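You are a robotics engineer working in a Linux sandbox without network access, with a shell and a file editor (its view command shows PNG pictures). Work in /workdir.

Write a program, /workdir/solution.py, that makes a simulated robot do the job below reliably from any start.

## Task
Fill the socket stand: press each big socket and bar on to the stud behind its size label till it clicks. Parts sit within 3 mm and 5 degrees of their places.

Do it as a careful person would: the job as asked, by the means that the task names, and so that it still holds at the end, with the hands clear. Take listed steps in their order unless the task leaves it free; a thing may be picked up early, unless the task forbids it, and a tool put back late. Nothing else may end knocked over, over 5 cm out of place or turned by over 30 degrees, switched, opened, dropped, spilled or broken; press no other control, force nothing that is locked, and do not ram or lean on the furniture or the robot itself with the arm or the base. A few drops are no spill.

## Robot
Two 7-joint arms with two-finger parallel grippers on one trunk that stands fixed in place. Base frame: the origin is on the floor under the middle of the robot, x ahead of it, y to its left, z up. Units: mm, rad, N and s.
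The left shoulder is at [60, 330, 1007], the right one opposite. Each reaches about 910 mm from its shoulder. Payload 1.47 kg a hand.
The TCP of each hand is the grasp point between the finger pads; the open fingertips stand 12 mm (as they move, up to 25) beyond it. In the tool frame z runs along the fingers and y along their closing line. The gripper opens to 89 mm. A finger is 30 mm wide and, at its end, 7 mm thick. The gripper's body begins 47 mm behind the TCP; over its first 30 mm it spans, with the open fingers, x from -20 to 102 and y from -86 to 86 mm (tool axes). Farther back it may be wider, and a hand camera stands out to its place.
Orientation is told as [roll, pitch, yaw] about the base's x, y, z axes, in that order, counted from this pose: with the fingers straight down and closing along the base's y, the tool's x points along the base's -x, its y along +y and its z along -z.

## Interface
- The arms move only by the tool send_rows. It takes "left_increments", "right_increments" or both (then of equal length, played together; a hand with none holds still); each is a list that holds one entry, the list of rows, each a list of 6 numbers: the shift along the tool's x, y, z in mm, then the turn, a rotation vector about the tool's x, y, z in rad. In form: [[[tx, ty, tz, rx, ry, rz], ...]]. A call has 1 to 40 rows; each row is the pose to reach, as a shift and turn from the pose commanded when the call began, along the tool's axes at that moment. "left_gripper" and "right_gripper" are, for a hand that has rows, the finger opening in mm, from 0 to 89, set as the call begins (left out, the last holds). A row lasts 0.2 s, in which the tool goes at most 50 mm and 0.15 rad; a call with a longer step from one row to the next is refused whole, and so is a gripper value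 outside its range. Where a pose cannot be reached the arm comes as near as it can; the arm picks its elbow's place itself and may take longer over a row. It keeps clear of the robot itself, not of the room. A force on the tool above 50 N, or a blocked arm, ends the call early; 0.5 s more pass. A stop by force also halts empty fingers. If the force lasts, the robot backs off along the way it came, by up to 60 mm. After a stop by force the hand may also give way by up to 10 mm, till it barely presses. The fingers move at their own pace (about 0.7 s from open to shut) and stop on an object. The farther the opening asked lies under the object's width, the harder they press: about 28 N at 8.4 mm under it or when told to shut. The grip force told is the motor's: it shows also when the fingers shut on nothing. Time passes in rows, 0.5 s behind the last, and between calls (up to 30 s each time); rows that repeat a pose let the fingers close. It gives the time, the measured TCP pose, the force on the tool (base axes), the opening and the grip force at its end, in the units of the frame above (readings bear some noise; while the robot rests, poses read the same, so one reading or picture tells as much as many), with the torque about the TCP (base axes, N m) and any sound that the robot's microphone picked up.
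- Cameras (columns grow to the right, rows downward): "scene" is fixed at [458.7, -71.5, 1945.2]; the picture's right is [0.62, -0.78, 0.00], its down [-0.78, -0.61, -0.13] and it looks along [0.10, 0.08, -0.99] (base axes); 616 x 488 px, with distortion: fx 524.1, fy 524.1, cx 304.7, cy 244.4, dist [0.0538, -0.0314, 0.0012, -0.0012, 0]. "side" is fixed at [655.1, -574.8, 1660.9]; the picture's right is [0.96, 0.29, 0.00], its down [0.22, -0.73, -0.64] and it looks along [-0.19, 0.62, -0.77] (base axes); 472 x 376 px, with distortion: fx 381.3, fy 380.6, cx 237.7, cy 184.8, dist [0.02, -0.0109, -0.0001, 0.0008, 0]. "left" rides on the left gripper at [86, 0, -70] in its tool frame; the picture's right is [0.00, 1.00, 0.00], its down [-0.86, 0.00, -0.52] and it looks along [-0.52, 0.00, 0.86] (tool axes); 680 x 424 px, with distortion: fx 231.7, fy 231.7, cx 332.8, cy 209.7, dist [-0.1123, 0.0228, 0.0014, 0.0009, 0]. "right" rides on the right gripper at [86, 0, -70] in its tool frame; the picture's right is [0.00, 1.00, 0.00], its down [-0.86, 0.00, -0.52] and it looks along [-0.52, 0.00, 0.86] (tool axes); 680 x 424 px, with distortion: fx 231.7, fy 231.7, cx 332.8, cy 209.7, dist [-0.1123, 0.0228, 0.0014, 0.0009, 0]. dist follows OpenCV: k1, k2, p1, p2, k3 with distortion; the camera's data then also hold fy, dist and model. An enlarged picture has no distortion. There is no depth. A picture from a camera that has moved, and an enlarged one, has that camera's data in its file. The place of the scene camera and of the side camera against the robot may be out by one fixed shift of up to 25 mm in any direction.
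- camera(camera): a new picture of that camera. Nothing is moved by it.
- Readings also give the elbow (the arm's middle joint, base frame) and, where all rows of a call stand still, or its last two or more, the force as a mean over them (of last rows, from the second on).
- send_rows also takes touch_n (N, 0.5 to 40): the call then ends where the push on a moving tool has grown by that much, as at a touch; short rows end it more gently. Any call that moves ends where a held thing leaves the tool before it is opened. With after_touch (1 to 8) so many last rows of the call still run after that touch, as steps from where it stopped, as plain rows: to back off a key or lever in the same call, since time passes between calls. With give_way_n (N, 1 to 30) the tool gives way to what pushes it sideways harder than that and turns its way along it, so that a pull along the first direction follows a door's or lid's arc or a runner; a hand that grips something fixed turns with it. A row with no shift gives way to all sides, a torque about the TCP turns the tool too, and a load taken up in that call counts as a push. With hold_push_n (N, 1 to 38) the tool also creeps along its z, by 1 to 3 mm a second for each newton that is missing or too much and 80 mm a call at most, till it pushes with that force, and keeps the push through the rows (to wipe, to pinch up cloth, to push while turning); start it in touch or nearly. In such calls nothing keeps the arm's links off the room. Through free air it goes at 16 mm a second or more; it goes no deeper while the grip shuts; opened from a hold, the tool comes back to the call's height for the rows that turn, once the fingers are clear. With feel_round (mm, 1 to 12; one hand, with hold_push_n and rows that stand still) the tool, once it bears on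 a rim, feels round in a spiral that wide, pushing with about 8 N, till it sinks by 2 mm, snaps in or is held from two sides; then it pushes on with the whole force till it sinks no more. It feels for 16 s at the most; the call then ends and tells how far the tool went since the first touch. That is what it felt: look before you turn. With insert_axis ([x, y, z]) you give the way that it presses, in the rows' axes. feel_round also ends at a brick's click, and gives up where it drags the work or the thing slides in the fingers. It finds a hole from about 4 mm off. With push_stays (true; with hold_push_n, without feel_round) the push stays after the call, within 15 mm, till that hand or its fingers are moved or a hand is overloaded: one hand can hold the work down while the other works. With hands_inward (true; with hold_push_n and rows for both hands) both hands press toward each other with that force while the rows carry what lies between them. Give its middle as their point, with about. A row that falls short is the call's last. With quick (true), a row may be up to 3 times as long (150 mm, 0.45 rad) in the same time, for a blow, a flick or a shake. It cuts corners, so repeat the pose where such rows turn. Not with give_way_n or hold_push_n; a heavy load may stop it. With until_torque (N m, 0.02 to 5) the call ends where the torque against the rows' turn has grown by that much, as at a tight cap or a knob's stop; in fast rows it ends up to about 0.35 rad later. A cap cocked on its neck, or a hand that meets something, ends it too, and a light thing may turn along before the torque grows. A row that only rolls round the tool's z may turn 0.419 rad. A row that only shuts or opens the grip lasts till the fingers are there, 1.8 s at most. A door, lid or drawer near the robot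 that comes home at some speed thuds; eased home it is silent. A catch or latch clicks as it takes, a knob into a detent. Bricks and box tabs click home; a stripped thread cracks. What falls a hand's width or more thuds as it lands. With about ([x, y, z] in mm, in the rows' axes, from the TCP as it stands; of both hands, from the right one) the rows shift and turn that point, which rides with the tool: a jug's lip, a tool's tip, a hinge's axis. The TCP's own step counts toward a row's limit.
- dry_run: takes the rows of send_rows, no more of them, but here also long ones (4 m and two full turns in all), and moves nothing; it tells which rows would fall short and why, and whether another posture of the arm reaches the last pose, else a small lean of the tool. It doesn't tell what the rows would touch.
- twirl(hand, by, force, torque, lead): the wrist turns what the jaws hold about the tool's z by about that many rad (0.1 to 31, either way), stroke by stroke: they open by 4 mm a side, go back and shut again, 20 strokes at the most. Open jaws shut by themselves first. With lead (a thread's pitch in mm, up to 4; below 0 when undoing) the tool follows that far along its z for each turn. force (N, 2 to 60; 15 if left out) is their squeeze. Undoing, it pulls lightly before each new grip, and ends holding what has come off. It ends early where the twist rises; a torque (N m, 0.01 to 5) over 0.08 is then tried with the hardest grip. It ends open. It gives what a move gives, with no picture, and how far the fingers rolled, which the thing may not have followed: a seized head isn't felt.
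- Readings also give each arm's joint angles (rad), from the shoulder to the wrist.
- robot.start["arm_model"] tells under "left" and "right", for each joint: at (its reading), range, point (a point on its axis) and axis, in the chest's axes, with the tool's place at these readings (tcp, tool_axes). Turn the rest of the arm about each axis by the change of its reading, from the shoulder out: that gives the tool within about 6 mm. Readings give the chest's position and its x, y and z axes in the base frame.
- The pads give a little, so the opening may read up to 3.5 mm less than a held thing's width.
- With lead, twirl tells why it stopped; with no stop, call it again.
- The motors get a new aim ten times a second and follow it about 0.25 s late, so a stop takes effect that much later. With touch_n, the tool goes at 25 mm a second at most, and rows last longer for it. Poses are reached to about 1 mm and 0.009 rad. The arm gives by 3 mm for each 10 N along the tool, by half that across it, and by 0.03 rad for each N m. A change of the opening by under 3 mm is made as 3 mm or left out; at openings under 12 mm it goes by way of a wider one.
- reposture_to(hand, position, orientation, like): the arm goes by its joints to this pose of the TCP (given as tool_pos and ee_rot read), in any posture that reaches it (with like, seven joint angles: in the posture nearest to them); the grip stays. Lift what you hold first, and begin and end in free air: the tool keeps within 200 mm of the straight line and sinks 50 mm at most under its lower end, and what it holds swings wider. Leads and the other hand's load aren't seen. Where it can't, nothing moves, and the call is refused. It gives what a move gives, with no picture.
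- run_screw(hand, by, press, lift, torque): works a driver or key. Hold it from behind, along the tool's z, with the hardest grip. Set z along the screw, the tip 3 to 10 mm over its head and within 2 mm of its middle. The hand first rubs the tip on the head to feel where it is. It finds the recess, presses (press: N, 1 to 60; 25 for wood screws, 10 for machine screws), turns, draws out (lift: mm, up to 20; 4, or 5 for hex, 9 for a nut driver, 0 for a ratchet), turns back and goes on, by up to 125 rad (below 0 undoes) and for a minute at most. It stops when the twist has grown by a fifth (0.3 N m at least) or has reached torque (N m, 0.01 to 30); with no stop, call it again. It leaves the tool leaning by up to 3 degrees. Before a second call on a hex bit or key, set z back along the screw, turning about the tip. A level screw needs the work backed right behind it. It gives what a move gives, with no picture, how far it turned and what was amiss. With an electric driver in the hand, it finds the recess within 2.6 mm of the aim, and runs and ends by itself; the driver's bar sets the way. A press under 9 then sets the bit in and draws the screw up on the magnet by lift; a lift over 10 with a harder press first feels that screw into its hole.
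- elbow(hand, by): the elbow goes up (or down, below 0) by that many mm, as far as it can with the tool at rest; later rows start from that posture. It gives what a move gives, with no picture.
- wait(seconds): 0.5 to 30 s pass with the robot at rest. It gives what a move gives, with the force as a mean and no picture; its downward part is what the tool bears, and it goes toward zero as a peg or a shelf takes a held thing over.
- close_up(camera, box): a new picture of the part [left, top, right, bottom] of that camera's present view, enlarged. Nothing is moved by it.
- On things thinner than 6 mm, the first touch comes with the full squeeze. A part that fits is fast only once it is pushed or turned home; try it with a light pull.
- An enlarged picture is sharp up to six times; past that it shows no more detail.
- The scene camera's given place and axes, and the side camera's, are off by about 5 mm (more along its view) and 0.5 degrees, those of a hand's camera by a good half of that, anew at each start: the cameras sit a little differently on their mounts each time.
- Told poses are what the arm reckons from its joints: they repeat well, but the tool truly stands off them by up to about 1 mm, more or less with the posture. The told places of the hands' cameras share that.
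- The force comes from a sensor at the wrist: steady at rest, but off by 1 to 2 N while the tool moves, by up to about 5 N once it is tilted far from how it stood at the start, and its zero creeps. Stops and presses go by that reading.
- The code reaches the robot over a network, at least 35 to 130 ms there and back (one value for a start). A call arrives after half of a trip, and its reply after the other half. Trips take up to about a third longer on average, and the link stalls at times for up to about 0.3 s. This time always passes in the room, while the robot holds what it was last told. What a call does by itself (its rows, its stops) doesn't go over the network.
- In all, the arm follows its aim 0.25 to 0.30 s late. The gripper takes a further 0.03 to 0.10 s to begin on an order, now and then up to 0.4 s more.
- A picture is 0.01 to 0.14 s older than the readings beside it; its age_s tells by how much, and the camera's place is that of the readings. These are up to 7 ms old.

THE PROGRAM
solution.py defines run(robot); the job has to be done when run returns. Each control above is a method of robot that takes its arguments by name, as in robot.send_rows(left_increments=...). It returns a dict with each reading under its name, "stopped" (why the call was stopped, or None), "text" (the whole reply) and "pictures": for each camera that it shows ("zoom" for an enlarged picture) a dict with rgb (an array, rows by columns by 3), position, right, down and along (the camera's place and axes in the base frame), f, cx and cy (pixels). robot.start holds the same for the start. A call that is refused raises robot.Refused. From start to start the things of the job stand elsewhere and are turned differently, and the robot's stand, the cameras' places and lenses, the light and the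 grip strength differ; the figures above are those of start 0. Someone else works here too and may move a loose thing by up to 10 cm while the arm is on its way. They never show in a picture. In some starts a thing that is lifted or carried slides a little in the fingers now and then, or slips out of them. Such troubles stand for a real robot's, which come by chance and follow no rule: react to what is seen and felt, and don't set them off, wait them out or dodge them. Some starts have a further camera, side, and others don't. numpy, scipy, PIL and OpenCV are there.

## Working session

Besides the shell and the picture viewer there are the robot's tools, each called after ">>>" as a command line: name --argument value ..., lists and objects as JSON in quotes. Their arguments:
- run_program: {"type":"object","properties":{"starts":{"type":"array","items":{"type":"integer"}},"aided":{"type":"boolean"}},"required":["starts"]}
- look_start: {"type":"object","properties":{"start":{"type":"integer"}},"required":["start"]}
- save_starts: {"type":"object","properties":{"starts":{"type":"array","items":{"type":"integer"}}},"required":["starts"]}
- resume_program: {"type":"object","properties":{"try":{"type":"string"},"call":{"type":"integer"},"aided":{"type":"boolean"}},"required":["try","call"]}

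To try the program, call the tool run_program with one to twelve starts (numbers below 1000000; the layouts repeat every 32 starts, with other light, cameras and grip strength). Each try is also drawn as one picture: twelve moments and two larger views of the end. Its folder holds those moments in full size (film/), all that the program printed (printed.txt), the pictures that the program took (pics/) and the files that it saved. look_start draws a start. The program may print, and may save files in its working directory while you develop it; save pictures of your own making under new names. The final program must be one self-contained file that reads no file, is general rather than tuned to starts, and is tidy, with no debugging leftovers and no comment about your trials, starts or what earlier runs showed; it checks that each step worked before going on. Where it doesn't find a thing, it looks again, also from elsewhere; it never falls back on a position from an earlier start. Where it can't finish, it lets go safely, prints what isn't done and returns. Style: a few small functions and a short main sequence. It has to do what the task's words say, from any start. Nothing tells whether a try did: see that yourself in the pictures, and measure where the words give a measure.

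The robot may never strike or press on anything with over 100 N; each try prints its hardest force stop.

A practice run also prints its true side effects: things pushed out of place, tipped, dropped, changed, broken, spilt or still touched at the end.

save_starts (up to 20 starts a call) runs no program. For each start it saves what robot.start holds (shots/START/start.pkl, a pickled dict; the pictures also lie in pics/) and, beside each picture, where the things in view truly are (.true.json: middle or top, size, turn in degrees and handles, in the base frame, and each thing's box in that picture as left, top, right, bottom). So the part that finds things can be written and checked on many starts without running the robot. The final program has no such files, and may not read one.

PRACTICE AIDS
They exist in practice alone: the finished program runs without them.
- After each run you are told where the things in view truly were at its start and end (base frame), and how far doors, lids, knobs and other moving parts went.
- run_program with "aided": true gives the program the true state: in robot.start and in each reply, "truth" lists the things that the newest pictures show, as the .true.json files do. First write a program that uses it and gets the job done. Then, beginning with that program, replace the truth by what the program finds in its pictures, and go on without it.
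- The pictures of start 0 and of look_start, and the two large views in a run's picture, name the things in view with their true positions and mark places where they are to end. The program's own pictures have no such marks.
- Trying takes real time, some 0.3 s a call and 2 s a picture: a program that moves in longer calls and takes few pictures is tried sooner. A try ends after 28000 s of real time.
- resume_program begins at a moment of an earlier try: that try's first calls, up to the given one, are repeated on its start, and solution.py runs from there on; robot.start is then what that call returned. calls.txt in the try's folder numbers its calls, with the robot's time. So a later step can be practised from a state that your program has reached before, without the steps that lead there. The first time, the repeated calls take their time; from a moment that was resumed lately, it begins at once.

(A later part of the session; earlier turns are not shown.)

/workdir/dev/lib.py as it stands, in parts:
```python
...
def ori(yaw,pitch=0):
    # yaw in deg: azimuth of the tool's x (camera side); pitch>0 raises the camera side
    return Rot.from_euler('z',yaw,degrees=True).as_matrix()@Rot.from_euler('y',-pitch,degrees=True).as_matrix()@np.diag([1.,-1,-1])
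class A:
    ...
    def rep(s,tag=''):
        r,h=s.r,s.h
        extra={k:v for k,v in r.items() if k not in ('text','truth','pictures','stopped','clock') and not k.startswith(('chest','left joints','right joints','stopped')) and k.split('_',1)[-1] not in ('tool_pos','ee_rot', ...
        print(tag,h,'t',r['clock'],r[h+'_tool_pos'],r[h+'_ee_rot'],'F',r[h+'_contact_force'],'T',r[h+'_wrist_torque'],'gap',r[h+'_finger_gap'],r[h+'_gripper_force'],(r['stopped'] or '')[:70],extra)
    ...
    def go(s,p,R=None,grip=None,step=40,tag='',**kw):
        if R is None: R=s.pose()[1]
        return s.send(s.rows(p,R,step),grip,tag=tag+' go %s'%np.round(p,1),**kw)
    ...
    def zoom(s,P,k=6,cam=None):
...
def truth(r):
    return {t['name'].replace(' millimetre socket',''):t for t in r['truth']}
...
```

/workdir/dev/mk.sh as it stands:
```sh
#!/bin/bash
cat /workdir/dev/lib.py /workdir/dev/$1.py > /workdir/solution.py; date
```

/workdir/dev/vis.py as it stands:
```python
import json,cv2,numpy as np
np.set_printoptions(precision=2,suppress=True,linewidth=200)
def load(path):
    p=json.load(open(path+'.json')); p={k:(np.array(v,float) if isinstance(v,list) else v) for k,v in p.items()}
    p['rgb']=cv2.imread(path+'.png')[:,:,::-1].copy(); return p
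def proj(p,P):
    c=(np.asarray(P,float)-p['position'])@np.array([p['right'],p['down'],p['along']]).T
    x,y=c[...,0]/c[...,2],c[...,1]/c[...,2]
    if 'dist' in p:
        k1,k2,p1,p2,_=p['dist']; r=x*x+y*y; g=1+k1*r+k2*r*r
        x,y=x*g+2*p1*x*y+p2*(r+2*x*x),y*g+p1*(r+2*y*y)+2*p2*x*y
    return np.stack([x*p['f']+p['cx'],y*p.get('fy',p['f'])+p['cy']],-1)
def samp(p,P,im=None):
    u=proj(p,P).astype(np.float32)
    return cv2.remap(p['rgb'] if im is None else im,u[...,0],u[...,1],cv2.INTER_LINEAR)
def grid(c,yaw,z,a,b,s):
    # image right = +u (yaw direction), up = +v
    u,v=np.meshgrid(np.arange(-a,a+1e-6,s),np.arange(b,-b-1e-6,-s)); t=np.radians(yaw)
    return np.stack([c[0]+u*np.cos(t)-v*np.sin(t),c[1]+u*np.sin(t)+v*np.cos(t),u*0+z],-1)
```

>>> run_program --starts '[0]' --aided true

```text
start 0: the program ran to its end; ended at 90 s after 81 calls; force stops 1, the hardest at 50 N; side effects: none; picture: runs/009_start0/film.png
truly, at the start (base frame, mm): socket stand middle [626.0, 72.0, 916.0], turned -84.0 degrees; short ten millimetre socket middle [589.0, 294.0, 919.0], turned -76.0 degrees; short twelve millimetre socket middle [553.0, 392.0, 919.0], turned -72.0 degrees; short thirteen millimetre socket middle [621.0, -245.0, 919.0], turned -71.0 degrees; short fourteen millimetre socket middle [574.0, -182.0, 911.0], turned 74.0 degrees; short fifteen millimetre socket middle [493.0, -142.0, 919.0], turned -128.0 degrees; short seventeen millimetre socket middle [675.0, -254.0, 919.0], turned -133.0 degrees; short nineteen millimetre socket middle [518.0, 304.0, 919.0], turned -95.0 degrees; short twenty-two millimetre socket middle [611.0, 349.0, 919.0], turned -86.0 degrees; deep thirteen millimetre socket middle [652.0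, -185.0, 938.0], turned -87.0 degrees; deep seventeen millimetre socket middle [688.0, 326.0, 938.0], turned -91.0 degrees; deep nineteen millimetre socket middle [561.0, 450.0, 913.0], turned -49.0 degrees; deep twenty-one millimetre socket middle [644.0, 300.0, 938.0], turned -84.0 degrees; deep twenty-four millimetre socket middle [681.0, 430.0, 938.0], turned -94.0 degrees; short half-inch bar middle [762.0, -290.0, 937.0], turned -75.0 degrees; long half-inch bar middle [572.0, -272.0, 962.0], turned -64.0 degrees
truly, at the end (base frame, mm): socket stand middle [626.0, 72.0, 916.0], turned -84.0 degrees; short ten millimetre socket middle [589.0, 294.0, 919.0], turned -76.0 degrees; short twelve millimetre socket middle [553.0, 392.0, 919.0], turned -72.0 degrees; short thirteen millimetre socket middle [621.0, -245.0, 919.0], turned -71.0 degrees; short fourteen millimetre socket middle [574.0, -182.0, 911.0], turned 74.0 degrees; short fifteen millimetre socket middle [493.0, -142.0, 919.0], turned -128.0 degrees; short seventeen millimetre socket middle [675.0, -254.0, 919.0], turned -133.0 degrees; short nineteen millimetre socket middle [522.0, 304.0, 919.0], turned -95.0 degrees; short twenty-two millimetre socket middle [611.0, 349.0, 919.0], turned -86.0 degrees; deep thirteen millimetre socket middle [652.0, -185.0, 938.0], turned -87.0 degrees; deep seventeen millimetre socket middle [688.0, 326.0, 938.0], turned -91.0 degrees; deep nineteen millimetre socket middle [561.0, 450.0, 913.0], turned -49.0 degrees; deep twenty-one millimetre socket middle [644.0, 300.0, 938.0], turned -84.0 degrees; deep twenty-four millimetre socket middle [681.0, 430.0, 938.0], turned -94.0 degrees; short half-inch bar middle [762.0, -290.0, 937.0], turned -75.0 degrees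; long half-inch bar middle [572.0, -272.0, 962.0], turned -64.0 degrees
 N'}
    [521.0, 304.0, 919.0] -95.0 0 tool yaw 6.2
before -95.0 -11
grip 0 left t 48.4 [522.1, 304.3, 943.2] [0.003, -0.005, 3.054] F [0.0, 0.4, 0.1] T [-0.04, 0.0, 0.0] gap 26.4 28.0  {'left_mean force': [0.0, 0.43, 0.15], 'right_mean force': [-0.36, 0.33, 0.17], 'stops so far': '1, the hardest at 50 N'}
    [522.0, 304.0, 919.0] -95.0 0 tool yaw -5.0
before -95.0 -7
grip 0 left t 54.1 [521.8, 304.3, 942.1] [-0.001, 0.002, 3.131] F [0.1, 0.4, 0.3] T [-0.09, -0.02, 0.0] gap 26.4 28.0  {'left_mean force': [0.08, 0.42, 0.36], 'right_mean force': [-0.33, 0.29, 0.16], 'stops so far': '1, the hardest at 50 N'}
    [522.0, 304.0, 919.0] -95.0 0 tool yaw -0.6
before -95.0 -3
grip 0 left t 59.9 [522.0, 303.8, 943.0] [-0.002, 0.001, -3.084] F [0.4, 0.1, 0.3] T [-0.04, 0.01, 0.01] gap 26.0 27.7  {'left_mean force': [0.44, 0.31, 0.34], 'right_mean force': [-0.31, 0.31, 0.18], 'stops so far': '1, the hardest at 50 N'}
    [522.0, 304.0, 919.0] -95.0 0 tool yaw 3.3
before -95.0 0
grip 0 left t 65.5 [522.2, 304.0, 942.9] [0.002, -0.005, -3.026] F [0.1, 0.5, 0.1] T [-0.07, 0.01, 0.01] gap 26.0 27.6  {'left_mean force': [0.06, 0.47, 0.18], 'right_mean force': [-0.3, 0.31, 0.11], 'stops so far': '1, the hardest at 50 N'}
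    [522.0, 304.0, 919.0] -95.0 0 tool yaw 6.6
before -95.0 3
grip 0 left t 71.2 [522.0, 303.9, 944.5] [0.002, 0.009, -2.983] F [-0.1, 1.1, 2.9] T [-0.08, 0.01, 0.01] gap 26.0 28.2  {'left_mean force': [0.14, 1.01, 2.04], 'right_mean force': [-0.31, 0.28, 0.06], 'stops so far': '1, the hardest at 50 N'}
    [522.0, 304.0, 919.0] -95.0 0 tool yaw 9.1
before -95.0 7
grip 0 left t 76.8 [521.9, 303.9, 943.5] [-0.002, -0.004, -2.904] F [-0.1, 0.6, 0.1] T [-0.11, 0.01, 0.0] gap 26.4 27.8  {'left_mean force': [-0.04, 0.65, 0.06], 'right_mean force': [-0.38, 0.24, -0.12], 'stops so far': '1, the hardest at 50 N'}
    [522.0, 304.0, 919.0] -95.0 0 tool yaw 13.6
before -95.0 11
grip 0 left t 82.2 [522.0, 304.0, 943.6] [-0.002, -0.002, -2.838] F [0.1, 0.6, 0.2] T [-0.07, 0.03, 0.0] gap 26.4 28.0  {'left_mean force': [0.07, 0.56, 0.13], 'right_mean force': [-0.43, 0.28, -0.17], 'stops so far': '1, the hardest at 50 N'}
    [522.0, 304.0, 919.0] -95.0 0 tool yaw 17.4
before -95.0 22
grip 0 left t 88.2 [521.7, 304.0, 943.7] [-0.003, 0.002, -2.651] F [0.3, 0.4, 0.3] T [-0.04, 0.02, 0.01] gap 26.4 27.9  {'left_mean force': [0.2, 0.46, 0.12], 'right_mean force': [-0.5, 0.29, -0.17], 'stops so far': '1, the hardest at 50 N'}
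    [522.0, 304.0, 919.0] -95.0 0 tool yaw 28.1
```

```bash
cd /workdir; d=$(ls -d runs/* | tail -1); cut -c1-220 $d/printed.txt | head -28
```

```text
grip 0 left t 14.7 [518.1, 303.7, 945.5] [0.0, 0.0, -3.026] F [-0.7, 0.2, 2.4] T [-0.02, 0.04, 0.0] gap 26.0 28.1  {'left_mean force': [-0.03, 0.04, 0.52], 'right_mean force': [-0.53, 0.13, -0.22]}
    [519.0, 304.0, 919.0] -95.0 0 tool yaw 6.6
 go [518.1 303.7 943. ] left t 15.8 [518.1, 303.7, 945.5] [0.0, 0.0, -3.026] F [-2.3, 0.4, 6.5] T [0.0, 0.08, 0.0] gap 26.0 27.7  {}
 go [518.1 303.7 943. ] left t 16.9 [518.3, 303.7, 945.5] [0.001, 0.003, -3.026] F [-3.1, -0.6, 10.8] T [0.01, 0.11, 0.03] gap 26.0 27.9  {}
 go [518.3 303.7 943. ] left t 17.9 [518.4, 303.7, 945.5] [0.001, 0.005, -3.026] F [-4.8, -0.5, 14.3] T [0.01, 0.09, 0.02] gap 26.0 27.7  {}
 go [518.4 303.7 943. ] left t 18.9 [519.1, 303.7, 943.8] [0.002, 0.007, -3.025] F [-4.8, -0.3, 16.0] T [-0.01, 0.1, 0.04] gap 26.0 28.2  {}
 go [519.1 303.7 941.3] left t 19.9 [519.7, 303.6, 941.0] [0.002, 0.009, -3.025] F [-2.4, 0.5, 13.8] T [0.0, 0.05, 0.03] gap 26.0 27.3  {}
 go [519.7 303.6 938.5] left t 20.9 [520.3, 303.8, 937.9] [0.002, 0.009, -3.025] F [-2.4, 0.3, 14.3] T [0.03, 0.06, 0.02] gap 26.0 28.1  {}
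 go [520.3 303.8 935.4] left t 21.9 [520.1, 303.7, 937.1] [0.001, 0.011, -3.025] F [-1.1, 0.2, 15.6] T [0.01, 0.07, 0.01] gap 26.0 27.4  {}
 go [520.1 303.7 934.6] left t 22.9 [520.1, 303.7, 937.1] [0.001, 0.012, -3.025] F [-3.0, 0.3, 19.5] T [0.05, 0.12, 0.01] gap 26.0 27.5  {}
 go [520.1 303.7 934.6] left t 23.9 [520.2, 303.7, 937.0] [0.001, 0.012, -3.025] F [-5.7, 0.5, 24.5] T [0.05, 0.19, 0.0] gap 26.0 27.3  {}
 go [520.2 303.7 934.5] left t 24.9 [520.2, 303.7, 937.0] [0.001, 0.012, -3.025] F [-7.4, 0.7, 28.1] T [0.06, 0.24, 0.0] gap 26.0 27.9  {}
 go [520.2 303.7 934.5] left t 26.0 [520.3, 303.7, 936.9] [0.004, 0.014, -3.024] F [-10.1, 0.9, 33.3] T [0.08, 0.29, 0.01] gap 26.0 28.2  {}
 go [520.3 303.7 934.4] left t 27.0 [520.7, 304.0, 929.9] [0.002, 0.007, -3.026] F [-0.4, 0.1, 0.3] T [-0.01, -0.06, 0.0] gap 26.0 28.1 stopped in row 2 (left hand): the force on the tool passed its limit a {'stops so fa
 go [520.7 304.  927.4] left t 28.1 [521.3, 304.0, 927.9] [0.002, 0.009, -3.026] F [0.0, 0.3, 0.2] T [-0.04, -0.01, 0.0] gap 26.0 28.3  {'stops so far': '1, the hardest at 50 N'}
    [520.0, 304.0, 920.0] -95.0 0 tool yaw 6.6
grip 0 left t 34.0 [517.7, 303.7, 945.0] [-0.002, -0.005, -3.035] F [-0.1, 0.2, 0.3] T [-0.07, 0.01, -0.01] gap 26.0 27.6  {'left_mean force': [0.0, 0.22, 0.34], 'right_mean force': [-0.5, 0.16, -0.06], 'stops so far': '
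push 8 left t 35.4 [518.7, 303.9, 944.9] [0.0, -0.002, -3.035] F [-2.9, -0.7, 8.5] T [-0.04, 0.08, 0.01] gap 26.0 28.1  {'left_mean force': [-2.48, -0.22, 7.53], 'right_mean force': [-0.49, 0.17, -0.08], 'stops so far': 
push 12 left t 36.8 [519.2, 304.0, 944.8] [0.0, 0.002, -3.033] F [-3.6, 0.4, 13.0] T [-0.02, 0.09, 0.0] gap 26.0 27.7  {'left_mean force': [-3.6, -0.21, 11.39], 'right_mean force': [-0.48, 0.18, -0.11], 'stops so far': '
push 16 left t 38.3 [519.5, 303.8, 944.5] [0.0, 0.004, -3.033] F [-4.6, 0.6, 15.7] T [-0.03, 0.06, 0.02] gap 26.0 27.5  {'left_mean force': [-4.53, 0.54, 15.0], 'right_mean force': [-0.48, 0.22, -0.06], 'stops so far': '
push 20 left t 39.7 [520.3, 304.0, 939.4] [0.002, 0.007, -3.034] F [-0.5, 0.3, 14.0] T [-0.06, 0.02, 0.03] gap 26.0 27.5  {'left_mean force': [-3.27, 0.6, 15.35], 'right_mean force': [-0.49, 0.21, -0.05], 'stops so far':
push 25 left t 41.1 [520.8, 304.0, 936.9] [0.002, 0.009, -3.034] F [-6.3, 0.5, 24.5] T [0.0, 0.13, 0.03] gap 26.0 27.9  {'left_mean force': [-4.71, 0.51, 21.32], 'right_mean force': [-0.49, 0.22, -0.04], 'stops so far': 
    [521.0, 304.0, 919.0] -95.0 0 tool yaw 6.2
before -95.0 -11
grip 0 left t 48.4 [522.1, 304.3, 943.2] [0.003, -0.005, 3.054] F [0.0, 0.4, 0.1] T [-0.04, 0.0, 0.0] gap 26.4 28.0  {'left_mean force': [0.0, 0.43, 0.15], 'right_mean force': [-0.36, 0.33, 0.17], 'stops so far': '1, the
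    [522.0, 304.0, 919.0] -95.0 0 tool yaw -5.0
before -95.0 -7
grip 0 left t 54.1 [521.8, 304.3, 942.1] [-0.001, 0.002, 3.131] F [0.1, 0.4, 0.3] T [-0.09, -0.02, 0.0] gap 26.4 28.0  {'left_mean force': [0.08, 0.42, 0.36], 'right_mean force': [-0.33, 0.29, 0.16], 'stops so far': '1, 
```

```bash
cd /workdir; sed -i "s/'joint angles','elbow')}/'joint angles','elbow','mean force') and k!='stops so far'}/" dev/lib.py; cat > dev/e5.py <<'E'
def run(robot):
    T=truth(robot.start)
    arms={h:A(robot,h) for h in ('left','right')}
    for h,a in arms.items():
        a.rep=lambda *x:None
        sg=1 if h=='left' else -1
        q7=a.r[h+'_joint angles'][6]
        p=[400,sg*380,1170]
        a.go(p,ori(90*np.sign(q7)*sg)); a.go(p,ori(0))
    out=[]
    for n,t in T.items():
        if t['tilt']>45:
            c=t['centre']; h='left' if c[1]>T['socket stand']['centre'][1] else 'right'; a=arms[h]
            R=ori(0,20); a.go(np.array([c[0],c[1],1165])-R@[86,0,-70],R)
            z=a.zoom(c,5); out.append((n,t,z['pictures']['zoom']))
    pickle.dump(out,open('lying.pkl','wb'))
E
dev/mk.sh e5
cat > tmp/s.py <<'E'
import sys; sys.path.insert(0,'dev')
from vis import *
ims=[]
for n in ('034','037','041','044'):
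    p=load('runs/006_start0/pics/%s_zoom'%n)
    im=samp(p,grid((590,200),0,1150,150,115,1/3.)).copy()
    for x in range(440,741,10):
        cv2.line(im,((x-440)*3,0),((x-440)*3,700),(0,255,255) if (x-680)%50==0 else (0,120,120),1)
    for y in range(-110,111,10):
        cv2.line(im,(0,(115-y)*3),(900,(115-y)*3),(0,255,255) if y%50==0 else (0,120,120),1)
    ims.append(cv2.addWeighted(im,.5,samp(p,grid((590,200),0,1150,150,115,1/3.)),.5,0))
cv2.imwrite('tmp/a.png',np.vstack([np.hstack(ims[:2]),np.hstack(ims[2:])])[:,:,::-1])
E
python3 tmp/s.py
```

```text
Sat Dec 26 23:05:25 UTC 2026
```

>>> run_program --starts '[2,1,5,4,24,13]' --aided true

```text
start 2: the program ran to its end; ended at 20 s after 12 calls; force stops 0; side effects: none; picture: runs/010_start2/film.png
truly, at the start (base frame, mm): socket stand middle [569.0, 73.0, 916.0], turned -99.0 degrees; short ten millimetre socket middle [600.0, 301.0, 911.0], turned 153.0 degrees; short twelve millimetre socket middle [561.0, 427.0, 911.0], turned 1.0 degrees; short thirteen millimetre socket middle [495.0, -257.0, 911.0], turned 59.0 degrees; short fourteen millimetre socket middle [632.0, -175.0, 919.0], turned -127.0 degrees; short fifteen millimetre socket middle [512.0, -153.0, 919.0], turned -108.0 degrees; short seventeen millimetre socket middle [598.0, -221.0, 919.0], turned -83.0 degrees; short nineteen millimetre socket middle [506.0, 319.0, 919.0], turned -106.0 degrees; short twenty-two millimetre socket middle [579.0, 365.0, 919.0], turned -112.0 degrees; deep thirteen millimetre socket middle [722.0, -62.0, 938.0], turned -69.0 degrees; deep seventeen millimetre socket middle [673.0, 375.0, 938.0], turned -71.0 degrees; deep nineteen millimetre socket middle [623.0, 427.0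, 938.0], turned -118.0 degrees; deep twenty-one millimetre socket middle [655.0, 309.0, 938.0], turned -86.0 degrees; deep twenty-four millimetre socket middle [694.0, 432.0, 938.0], turned -90.0 degrees; short half-inch bar middle [681.0, -251.0, 910.0], turned 115.0 degrees; long half-inch bar middle [741.0, -137.0, 962.0], turned -61.0 degrees
truly, at the end (base frame, mm): socket stand middle [569.0, 73.0, 916.0], turned -99.0 degrees; short ten millimetre socket middle [600.0, 301.0, 911.0], turned 153.0 degrees; short twelve millimetre socket middle [561.0, 427.0, 911.0], turned 1.0 degrees; short thirteen millimetre socket middle [495.0, -257.0, 911.0], turned 59.0 degrees; short fourteen millimetre socket middle [632.0, -175.0, 919.0], turned -127.0 degrees; short fifteen millimetre socket middle [512.0, -153.0, 919.0], turned -108.0 degrees; short seventeen millimetre socket middle [598.0, -221.0, 919.0], turned -83.0 degrees; short nineteen millimetre socket middle [506.0, 319.0, 919.0], turned -106.0 degrees; short twenty-two millimetre socket middle [579.0, 365.0, 919.0], turned -112.0 degrees; deep thirteen millimetre socket middle [722.0, -62.0, 938.0], turned -69.0 degrees; deep seventeen millimetre socket middle [673.0, 375.0, 938.0], turned -71.0 degrees; deep nineteen millimetre socket middle [623.0, 427.0, 938.0], turned -118.0 degrees; deep twenty-one millimetre socket middle [655.0, 309.0, 938.0], turned -86.0 degrees; deep twenty-four millimetre socket middle [694.0, 432.0, 938.0], turned -90.0 degrees; short half-inch bar middle [681.0, -251.0, 910.0], turned 115.0 degrees; long half-inch bar middle [741.0, -137.0, 962.0], turned -61.0 degrees

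start 1: the program ran to its end; ended at 18 s after 8 calls; force stops 0; side effects: none; picture: runs/010_start1/film.png
truly, at the start (base frame, mm): socket stand middle [537.0, 173.0, 916.0], turned -89.0 degrees; short ten millimetre socket middle [648.0, 427.0, 919.0], turned -76.0 degrees; short twelve millimetre socket middle [505.0, 457.0, 919.0], turned -84.0 degrees; short thirteen millimetre socket middle [490.0, -120.0, 919.0], turned -71.0 degrees; short fourteen millimetre socket middle [587.0, -50.0, 919.0], turned -114.0 degrees; short fifteen millimetre socket middle [526.0, -54.0, 911.0], turned 118.0 degrees; short seventeen millimetre socket middle [523.0, -174.0, 912.0], turned -31.0 degrees; short nineteen millimetre socket middle [491.0, 408.0, 919.0], turned -111.0 degrees; short twenty-two millimetre socket middle [659.0, 337.0, 919.0], turned -132.0 degrees; deep thirteen millimetre socket middle [634.0, -74.0, 938.0], turned -102.0 degrees; deep seventeen millimetre socket middle [645.0, 482.0, 938.0], turned -91.0 degrees; deep nineteen millimetre socket middle [562.0, 514.0, 938.0], turned -74.0 degrees; deep twenty-one millimetre socket middle [684.0, 281.0, 938.0], turned -65.0 degrees; deep twenty-four millimetre socket middle [691.0, 525.0, 938.0], turned -89.0 degrees; short half-inch bar middle [700.0, -91.0, 937.0], turned -119.0 degrees; long half-inch bar middle [698.0, 20.0, 962.0], turned -73.0 degrees
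truly, at the end (base frame, mm): socket stand middle [537.0, 173.0, 916.0], turned -89.0 degrees; short ten millimetre socket middle [648.0, 427.0, 919.0], turned -76.0 degrees; short twelve millimetre socket middle [505.0, 457.0, 919.0], turned -84.0 degrees; short thirteen millimetre socket middle [490.0, -120.0, 919.0], turned -71.0 degrees; short fourteen millimetre socket middle [587.0, -50.0, 919.0], turned -114.0 degrees; short fifteen millimetre socket middle [526.0, -54.0, 911.0], turned 118.0 degrees; short seventeen millimetre socket middle [523.0, -174.0, 912.0], turned -31.0 degrees; short nineteen millimetre socket middle [491.0, 408.0, 919.0], turned -111.0 degrees; short twenty-two millimetre socket middle [659.0, 337.0, 919.0], turned -132.0 degrees; deep thirteen millimetre socket middle [634.0, -74.0, 938.0], turned -102.0 degrees; deep seventeen millimetre socket middle [645.0, 482.0, 938.0], turned -91.0 degrees; deep nineteen millimetre socket middle [562.0, 514.0, 938.0], turned -74.0 degrees; deep twenty-one millimetre socket middle [684.0, 281.0, 938.0], turned -65.0 degrees; deep twenty-four millimetre socket middle [691.0, 525.0, 938.0], turned -89.0 degrees; short half-inch bar middle [700.0, -91.0, 937.0], turned -119.0 degrees; long half-inch bar middle [698.0, 20.0, 962.0], turned -73.0 degrees

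start 5: the program ran to its end; ended at 20 s after 12 calls; force stops 0; side effects: none; picture: runs/010_start5/film.png
truly, at the start (base frame, mm): socket stand middle [562.0, 18.0, 916.0], turned -89.0 degrees; short ten millimetre socket middle [568.0, 264.0, 919.0], turned -89.0 degrees; short twelve millimetre socket middle [533.0, 312.0, 919.0], turned -83.0 degrees; short thirteen millimetre socket middle [574.0, -292.0, 919.0], turned -81.0 degrees; short fourteen millimetre socket middle [558.0, -231.0, 911.0], turned -80.0 degrees; short fifteen millimetre socket middle [490.0, -221.0, 919.0], turned -87.0 degrees; short seventeen millimetre socket middle [625.0, -262.0, 919.0], turned -79.0 degrees; short nineteen millimetre socket middle [489.0, 246.0, 913.0], turned -9.0 degrees; short twenty-two millimetre socket middle [619.0, 319.0, 919.0], turned -120.0 degrees; deep thirteen millimetre socket middle [697.0, -200.0, 938.0], turned -66.0 degrees; deep seventeen millimetre socket middle [647.0, 256.0, 938.0], turned -93.0 degrees; deep nineteen millimetre socket middle [581.0, 400.0, 913.0], turned -74.0 degrees; deep twenty-one millimetre socket middle [669.0, 135.0, 938.0], turned -112.0 degrees; deep twenty-four millimetre socket middle [681.0, 410.0, 938.0], turned -66.0 degrees; short half-inch bar middle [698.0, -327.0, 910.0], turned -31.0 degrees; long half-inch bar middle [714.0, -255.0, 962.0], turned -74.0 degrees
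truly, at the end (base frame, mm): socket stand middle [562.0, 18.0, 916.0], turned -89.0 degrees; short ten millimetre socket middle [568.0, 264.0, 919.0], turned -89.0 degrees; short twelve millimetre socket middle [533.0, 312.0, 919.0], turned -83.0 degrees; short thirteen millimetre socket middle [574.0, -292.0, 919.0], turned -81.0 degrees; short fourteen millimetre socket middle [558.0, -231.0, 911.0], turned -80.0 degrees; short fifteen millimetre socket middle [490.0, -221.0, 919.0], turned -87.0 degrees; short seventeen millimetre socket middle [625.0, -262.0, 919.0], turned -79.0 degrees; short nineteen millimetre socket middle [489.0, 246.0, 913.0], turned -9.0 degrees; short twenty-two millimetre socket middle [619.0, 319.0, 919.0], turned -120.0 degrees; deep thirteen millimetre socket middle [697.0, -200.0, 938.0], turned -66.0 degrees; deep seventeen millimetre socket middle [647.0, 256.0, 938.0], turned -93.0 degrees; deep nineteen millimetre socket middle [581.0, 400.0, 913.0], turned -74.0 degrees; deep twenty-one millimetre socket middle [669.0, 135.0, 938.0], turned -112.0 degrees; deep twenty-four millimetre socket middle [681.0, 410.0, 938.0], turned -66.0 degrees; short half-inch bar middle [698.0, -327.0, 910.0], turned -31.0 degrees; long half-inch bar middle [714.0, -255.0, 962.0], turned -74.0 degrees

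start 4: the program ran to its end; ended at 19 s after 10 calls; force stops 0; side effects: none; picture: runs/010_start4/film.png
truly, at the start (base frame, mm): socket stand middle [555.0, 130.0, 916.0], turned -90.0 degrees; short ten millimetre socket middle [663.0, 286.0, 919.0], turned -99.0 degrees; short twelve millimetre socket middle [483.0, 424.0, 919.0], turned -99.0 degrees; short thirteen millimetre socket middle [513.0, -177.0, 919.0], turned -76.0 degrees; short fourteen millimetre socket middle [599.0, -97.0, 919.0], turned -86.0 degrees; short fifteen millimetre socket middle [493.0, -113.0, 919.0], turned -78.0 degrees; short seventeen millimetre socket middle [569.0, -194.0, 919.0], turned -88.0 degrees; short nineteen millimetre socket middle [513.0, 359.0, 919.0], turned -78.0 degrees; short twenty-two millimetre socket middle [568.0, 397.0, 915.0], turned -115.0 degrees; deep thirteen millimetre socket middle [776.0, -10.0, 938.0], turned -124.0 degrees; deep seventeen millimetre socket middle [647.0, 417.0, 912.0], turned -179.0 degrees; deep nineteen millimetre socket middle [541.0, 471.0, 938.0], turned -71.0 degrees; deep twenty-one millimetre socket middle [690.0, 369.0, 938.0], turned -75.0 degrees; deep twenty-four millimetre socket middle [680.0, 483.0, 938.0], turned -56.0 degrees; short half-inch bar middle [643.0, -190.0, 910.0], turned 120.0 degrees; long half-inch bar middle [697.0, -70.0, 962.0], turned -95.0 degrees
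truly, at the end (base frame, mm): socket stand middle [555.0, 130.0, 916.0], turned -90.0 degrees; short ten millimetre socket middle [663.0, 286.0, 919.0], turned -99.0 degrees; short twelve millimetre socket middle [483.0, 424.0, 919.0], turned -99.0 degrees; short thirteen millimetre socket middle [513.0, -177.0, 919.0], turned -76.0 degrees; short fourteen millimetre socket middle [599.0, -97.0, 919.0], turned -86.0 degrees; short fifteen millimetre socket middle [493.0, -113.0, 919.0], turned -78.0 degrees; short seventeen millimetre socket middle [569.0, -194.0, 919.0], turned -88.0 degrees; short nineteen millimetre socket middle [513.0, 359.0, 919.0], turned -78.0 degrees; short twenty-two millimetre socket middle [568.0, 397.0, 915.0], turned -115.0 degrees; deep thirteen millimetre socket middle [776.0, -10.0, 938.0], turned -124.0 degrees; deep seventeen millimetre socket middle [647.0, 417.0, 912.0], turned -179.0 degrees; deep nineteen millimetre socket middle [541.0, 471.0, 938.0], turned -71.0 degrees; deep twenty-one millimetre socket middle [690.0, 369.0, 938.0], turned -75.0 degrees; deep twenty-four millimetre socket middle [680.0, 483.0, 938.0], turned -56.0 degrees; short half-inch bar middle [643.0, -190.0, 910.0], turned 120.0 degrees; long half-inch bar middle [697.0, -70.0, 962.0], turned -95.0 degrees

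start 24: the program ran to its end; ended at 21 s after 14 calls; force stops 0; side effects: none; picture: runs/010_start24/film.png
truly, at the start (base frame, mm): socket stand middle [529.0, 66.0, 916.0], turned -88.0 degrees; short ten millimetre socket middle [461.0, 324.0, 919.0], turned -68.0 degrees; short twelve millimetre socket middle [413.0, 296.0, 919.0], turned -118.0 degrees; short thirteen millimetre socket middle [392.0, -198.0, 919.0], turned -84.0 degrees; short fourteen millimetre socket middle [494.0, -159.0, 919.0], turned -109.0 degrees; short fifteen millimetre socket middle [409.0, -144.0, 911.0], turned -155.0 degrees; short seventeen millimetre socket middle [475.0, -211.0, 919.0], turned -130.0 degrees; short nineteen millimetre socket middle [418.0, 213.0, 919.0], turned -89.0 degrees; short twenty-two millimetre socket middle [488.0, 380.0, 919.0], turned -87.0 degrees; deep thirteen millimetre socket middle [562.0, -160.0, 911.0], turned 111.0 degrees; deep seventeen millimetre socket middle [540.0, 389.0, 938.0], turned -99.0 degrees; deep nineteen millimetre socket middle [424.0, 452.0, 913.0], turned -8.0 degrees; deep twenty-one millimetre socket middle [572.0, 314.0, 938.0], turned -93.0 degrees; deep twenty-four millimetre socket middle [575.0, 461.0, 916.0], turned -50.0 degrees; short half-inch bar middle [609.0, -280.0, 910.0], turned -178.0 degrees; long half-inch bar middle [643.0, -147.0, 962.0], turned -58.0 degrees
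truly, at the end (base frame, mm): socket stand middle [529.0, 66.0, 916.0], turned -88.0 degrees; short ten millimetre socket middle [461.0, 324.0, 919.0], turned -68.0 degrees; short twelve millimetre socket middle [413.0, 296.0, 919.0], turned -118.0 degrees; short thirteen millimetre socket middle [392.0, -198.0, 919.0], turned -84.0 degrees; short fourteen millimetre socket middle [494.0, -159.0, 919.0], turned -109.0 degrees; short fifteen millimetre socket middle [409.0, -144.0, 911.0], turned -155.0 degrees; short seventeen millimetre socket middle [475.0, -211.0, 919.0], turned -130.0 degrees; short nineteen millimetre socket middle [418.0, 213.0, 919.0], turned -89.0 degrees; short twenty-two millimetre socket middle [488.0, 380.0, 919.0], turned -87.0 degrees; deep thirteen millimetre socket middle [562.0, -160.0, 911.0], turned 111.0 degrees; deep seventeen millimetre socket middle [540.0, 389.0, 938.0], turned -99.0 degrees; deep nineteen millimetre socket middle [424.0, 452.0, 913.0], turned -8.0 degrees; deep twenty-one millimetre socket middle [572.0, 314.0, 938.0], turned -93.0 degrees; deep twenty-four millimetre socket middle [575.0, 461.0, 916.0], turned -50.0 degrees; short half-inch bar middle [609.0, -280.0, 910.0], turned -178.0 degrees; long half-inch bar middle [643.0, -147.0, 962.0], turned -58.0 degrees

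start 13: the program ran to its end; ended at 20 s after 10 calls; force stops 0; side effects: none; picture: runs/010_start13/film.png
truly, at the start (base frame, mm): socket stand middle [587.0, 108.0, 916.0], turned -90.0 degrees; short ten millimetre socket middle [603.0, 342.0, 919.0], turned -78.0 degrees; short twelve millimetre socket middle [503.0, 404.0, 919.0], turned -95.0 degrees; short thirteen millimetre socket middle [516.0, -157.0, 911.0], turned 90.0 degrees; short fourteen millimetre socket middle [571.0, -128.0, 919.0], turned -130.0 degrees; short fifteen millimetre socket middle [487.0, -94.0, 919.0], turned -107.0 degrees; short seventeen millimetre socket middle [652.0, -199.0, 912.0], turned 112.0 degrees; short nineteen millimetre socket middle [524.0, 341.0, 919.0], turned -72.0 degrees; short twenty-two millimetre socket middle [575.0, 436.0, 919.0], turned -87.0 degrees; deep thirteen millimetre socket middle [679.0, -147.0, 938.0], turned -129.0 degrees; deep seventeen millimetre socket middle [648.0, 435.0, 938.0], turned -91.0 degrees; deep nineteen millimetre socket middle [511.0, 452.0, 938.0], turned -89.0 degrees; deep twenty-one millimetre socket middle [672.0, 341.0, 914.0], turned 112.0 degrees; deep twenty-four millimetre socket middle [644.0, 487.0, 938.0], turned -107.0 degrees; short half-inch bar middle [649.0, -260.0, 937.0], turned -90.0 degrees; long half-inch bar middle [744.0, -70.0, 962.0], turned -106.0 degrees
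truly, at the end (base frame, mm): socket stand middle [587.0, 108.0, 916.0], turned -90.0 degrees; short ten millimetre socket middle [603.0, 342.0, 919.0], turned -78.0 degrees; short twelve millimetre socket middle [503.0, 404.0, 919.0], turned -95.0 degrees; short thirteen millimetre socket middle [516.0, -157.0, 911.0], turned 90.0 degrees; short fourteen millimetre socket middle [571.0, -128.0, 919.0], turned -130.0 degrees; short fifteen millimetre socket middle [487.0, -94.0, 919.0], turned -107.0 degrees; short seventeen millimetre socket middle [652.0, -199.0, 912.0], turned 112.0 degrees; short nineteen millimetre socket middle [524.0, 341.0, 919.0], turned -72.0 degrees; short twenty-two millimetre socket middle [575.0, 436.0, 919.0], turned -87.0 degrees; deep thirteen millimetre socket middle [679.0, -147.0, 938.0], turned -129.0 degrees; deep seventeen millimetre socket middle [648.0, 435.0, 938.0], turned -91.0 degrees; deep nineteen millimetre socket middle [511.0, 452.0, 938.0], turned -89.0 degrees; deep twenty-one millimetre socket middle [672.0, 341.0, 914.0], turned 112.0 degrees; deep twenty-four millimetre socket middle [644.0, 487.0, 938.0], turned -107.0 degrees; short half-inch bar middle [649.0, -260.0, 937.0], turned -90.0 degrees; long half-inch bar middle [744.0, -70.0, 962.0], turned -106.0 degrees
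```

```bash
cd /workdir; ls runs runs/*start24
```

```text
runs:
003_start10
004_start0
005_start0
006_start0
007_start0
008_start0
009_start0
010_start1
010_start13
010_start2
010_start24
010_start4
010_start5

runs/010_start24:
calls.txt
film
film.png
lying.pkl
pics
printed.txt
solution.py
```

View /workdir/tmp/a.png

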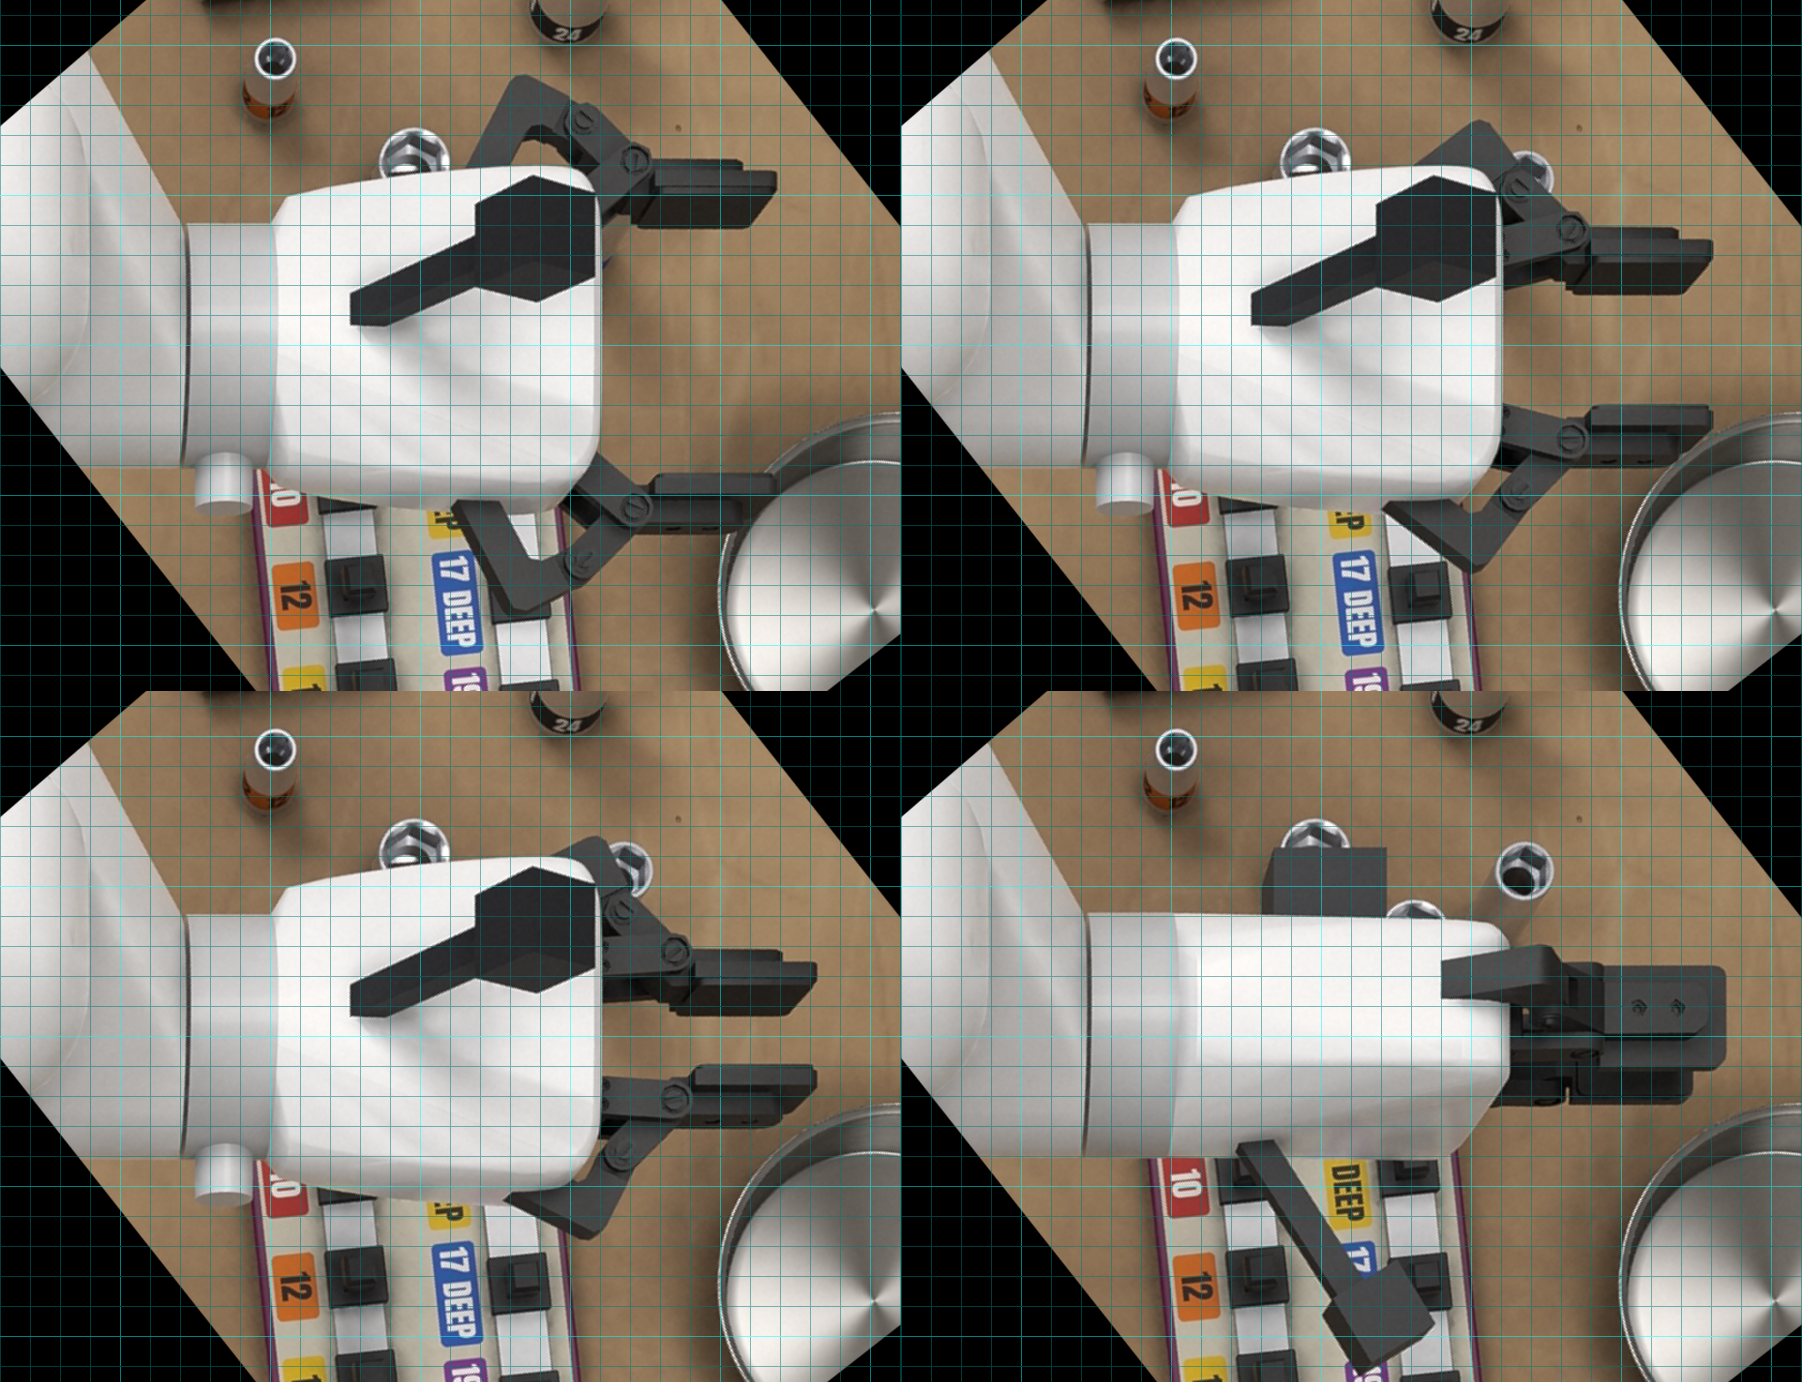

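```bash
cd /workdir; cat > tmp/s.py <<'E'
import sys; sys.path.insert(0,'dev')
from vis import *
import glob,pickle
seen={}
for f in sorted(glob.glob('runs/010_*/lying.pkl')):
    for n,t,p in pickle.load(open(f,'rb')):
        if n in seen: continue
        z=t['centre'][2]
        # axis heading by search
        im=samp(p,grid(t['centre'],0,z,50,50,.25)).astype(float)+1
        g=np.log(im[...,2]/im[...,0]); m=(np.abs(g-np.median(g))>.25).astype(np.uint8)
        m=cv2.morphologyEx(m,cv2.MORPH_CLOSE,np.ones((9,9)))
        k,lab=cv2.connectedComponents(m); m=(lab==lab[200,200]).astype(np.uint8)
        M=cv2.moments(m); a=-np.degrees(.5*np.arctan2(2*M['mu11'],M['mu20']-M['mu02']))
        print(n,t['yaw'],round(a,1),t['size'],f)
        a=min([t['yaw']+90*k for k in range(4)],key=lambda y:abs((y-a+90)%180-90))
        c=np.array(t['centre'][:2])+[(M['m10']/M['m00']-200)/4,-(M['m01']/M['m00']-200)/4]
        o=samp(p,grid(c,a,z,45,20,1/6.)).copy(); o2=o.copy()
        for x in range(0,541,30): cv2.line(o2,(x,0),(x,240),(0,255,255),1)
        for y in range(0,241,30): cv2.line(o2,(0,y),(540,y),(0,255,255),1)
        o=cv2.addWeighted(o,.8,o2,.2,0); cv2.putText(o,n,(3,14),0,.5,(255,255,0),1); seen[n]=o
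ims=list(seen.values()); ims+=[ims[0]*0]*(15-len(ims))
cv2.imwrite('tmp/a.png',np.vstack([np.hstack(ims[i:i+3]) for i in range(0,15,3)])[:,:,::-1])
E
python3 tmp/s.py
```

```text
short fifteen 118.0 -61.6 [22.0, 22.0, 38.0] runs/010_start1/lying.pkl
short seventeen -31.0 -30.3 [24.0, 24.0, 38.0] runs/010_start1/lying.pkl
short thirteen 90.0 88.8 [22.0, 22.0, 38.0] runs/010_start13/lying.pkl
deep twenty-one 112.0 -58.9 [28.0, 28.0, 77.0] runs/010_start13/lying.pkl
short ten 153.0 -27.4 [22.0, 22.0, 38.0] runs/010_start2/lying.pkl
short twelve 1.0 -0.7 [22.0, 22.0, 38.0] runs/010_start2/lying.pkl
short half-inch bar 115.0 -65.2 [22.0, 22.0, 75.0] runs/010_start2/lying.pkl
deep thirteen 111.0 21.5 [22.0, 22.0, 77.0] runs/010_start24/lying.pkl
deep nineteen -8.0 50.4 [26.0, 26.0, 77.0] runs/010_start24/lying.pkl
deep twenty-four -50.0 -50.6 [32.0, 32.0, 77.0] runs/010_start24/lying.pkl
short twenty-two -115.0 63.7 [30.0, 30.0, 38.0] runs/010_start4/lying.pkl
deep seventeen -179.0 1.6 [24.0, 24.0, 77.0] runs/010_start4/lying.pkl
short fourteen -80.0 -81.5 [22.0, 22.0, 38.0] runs/010_start5/lying.pkl
short nineteen -9.0 12.2 [26.0, 26.0, 38.0] runs/010_start5/lying.pkl
```

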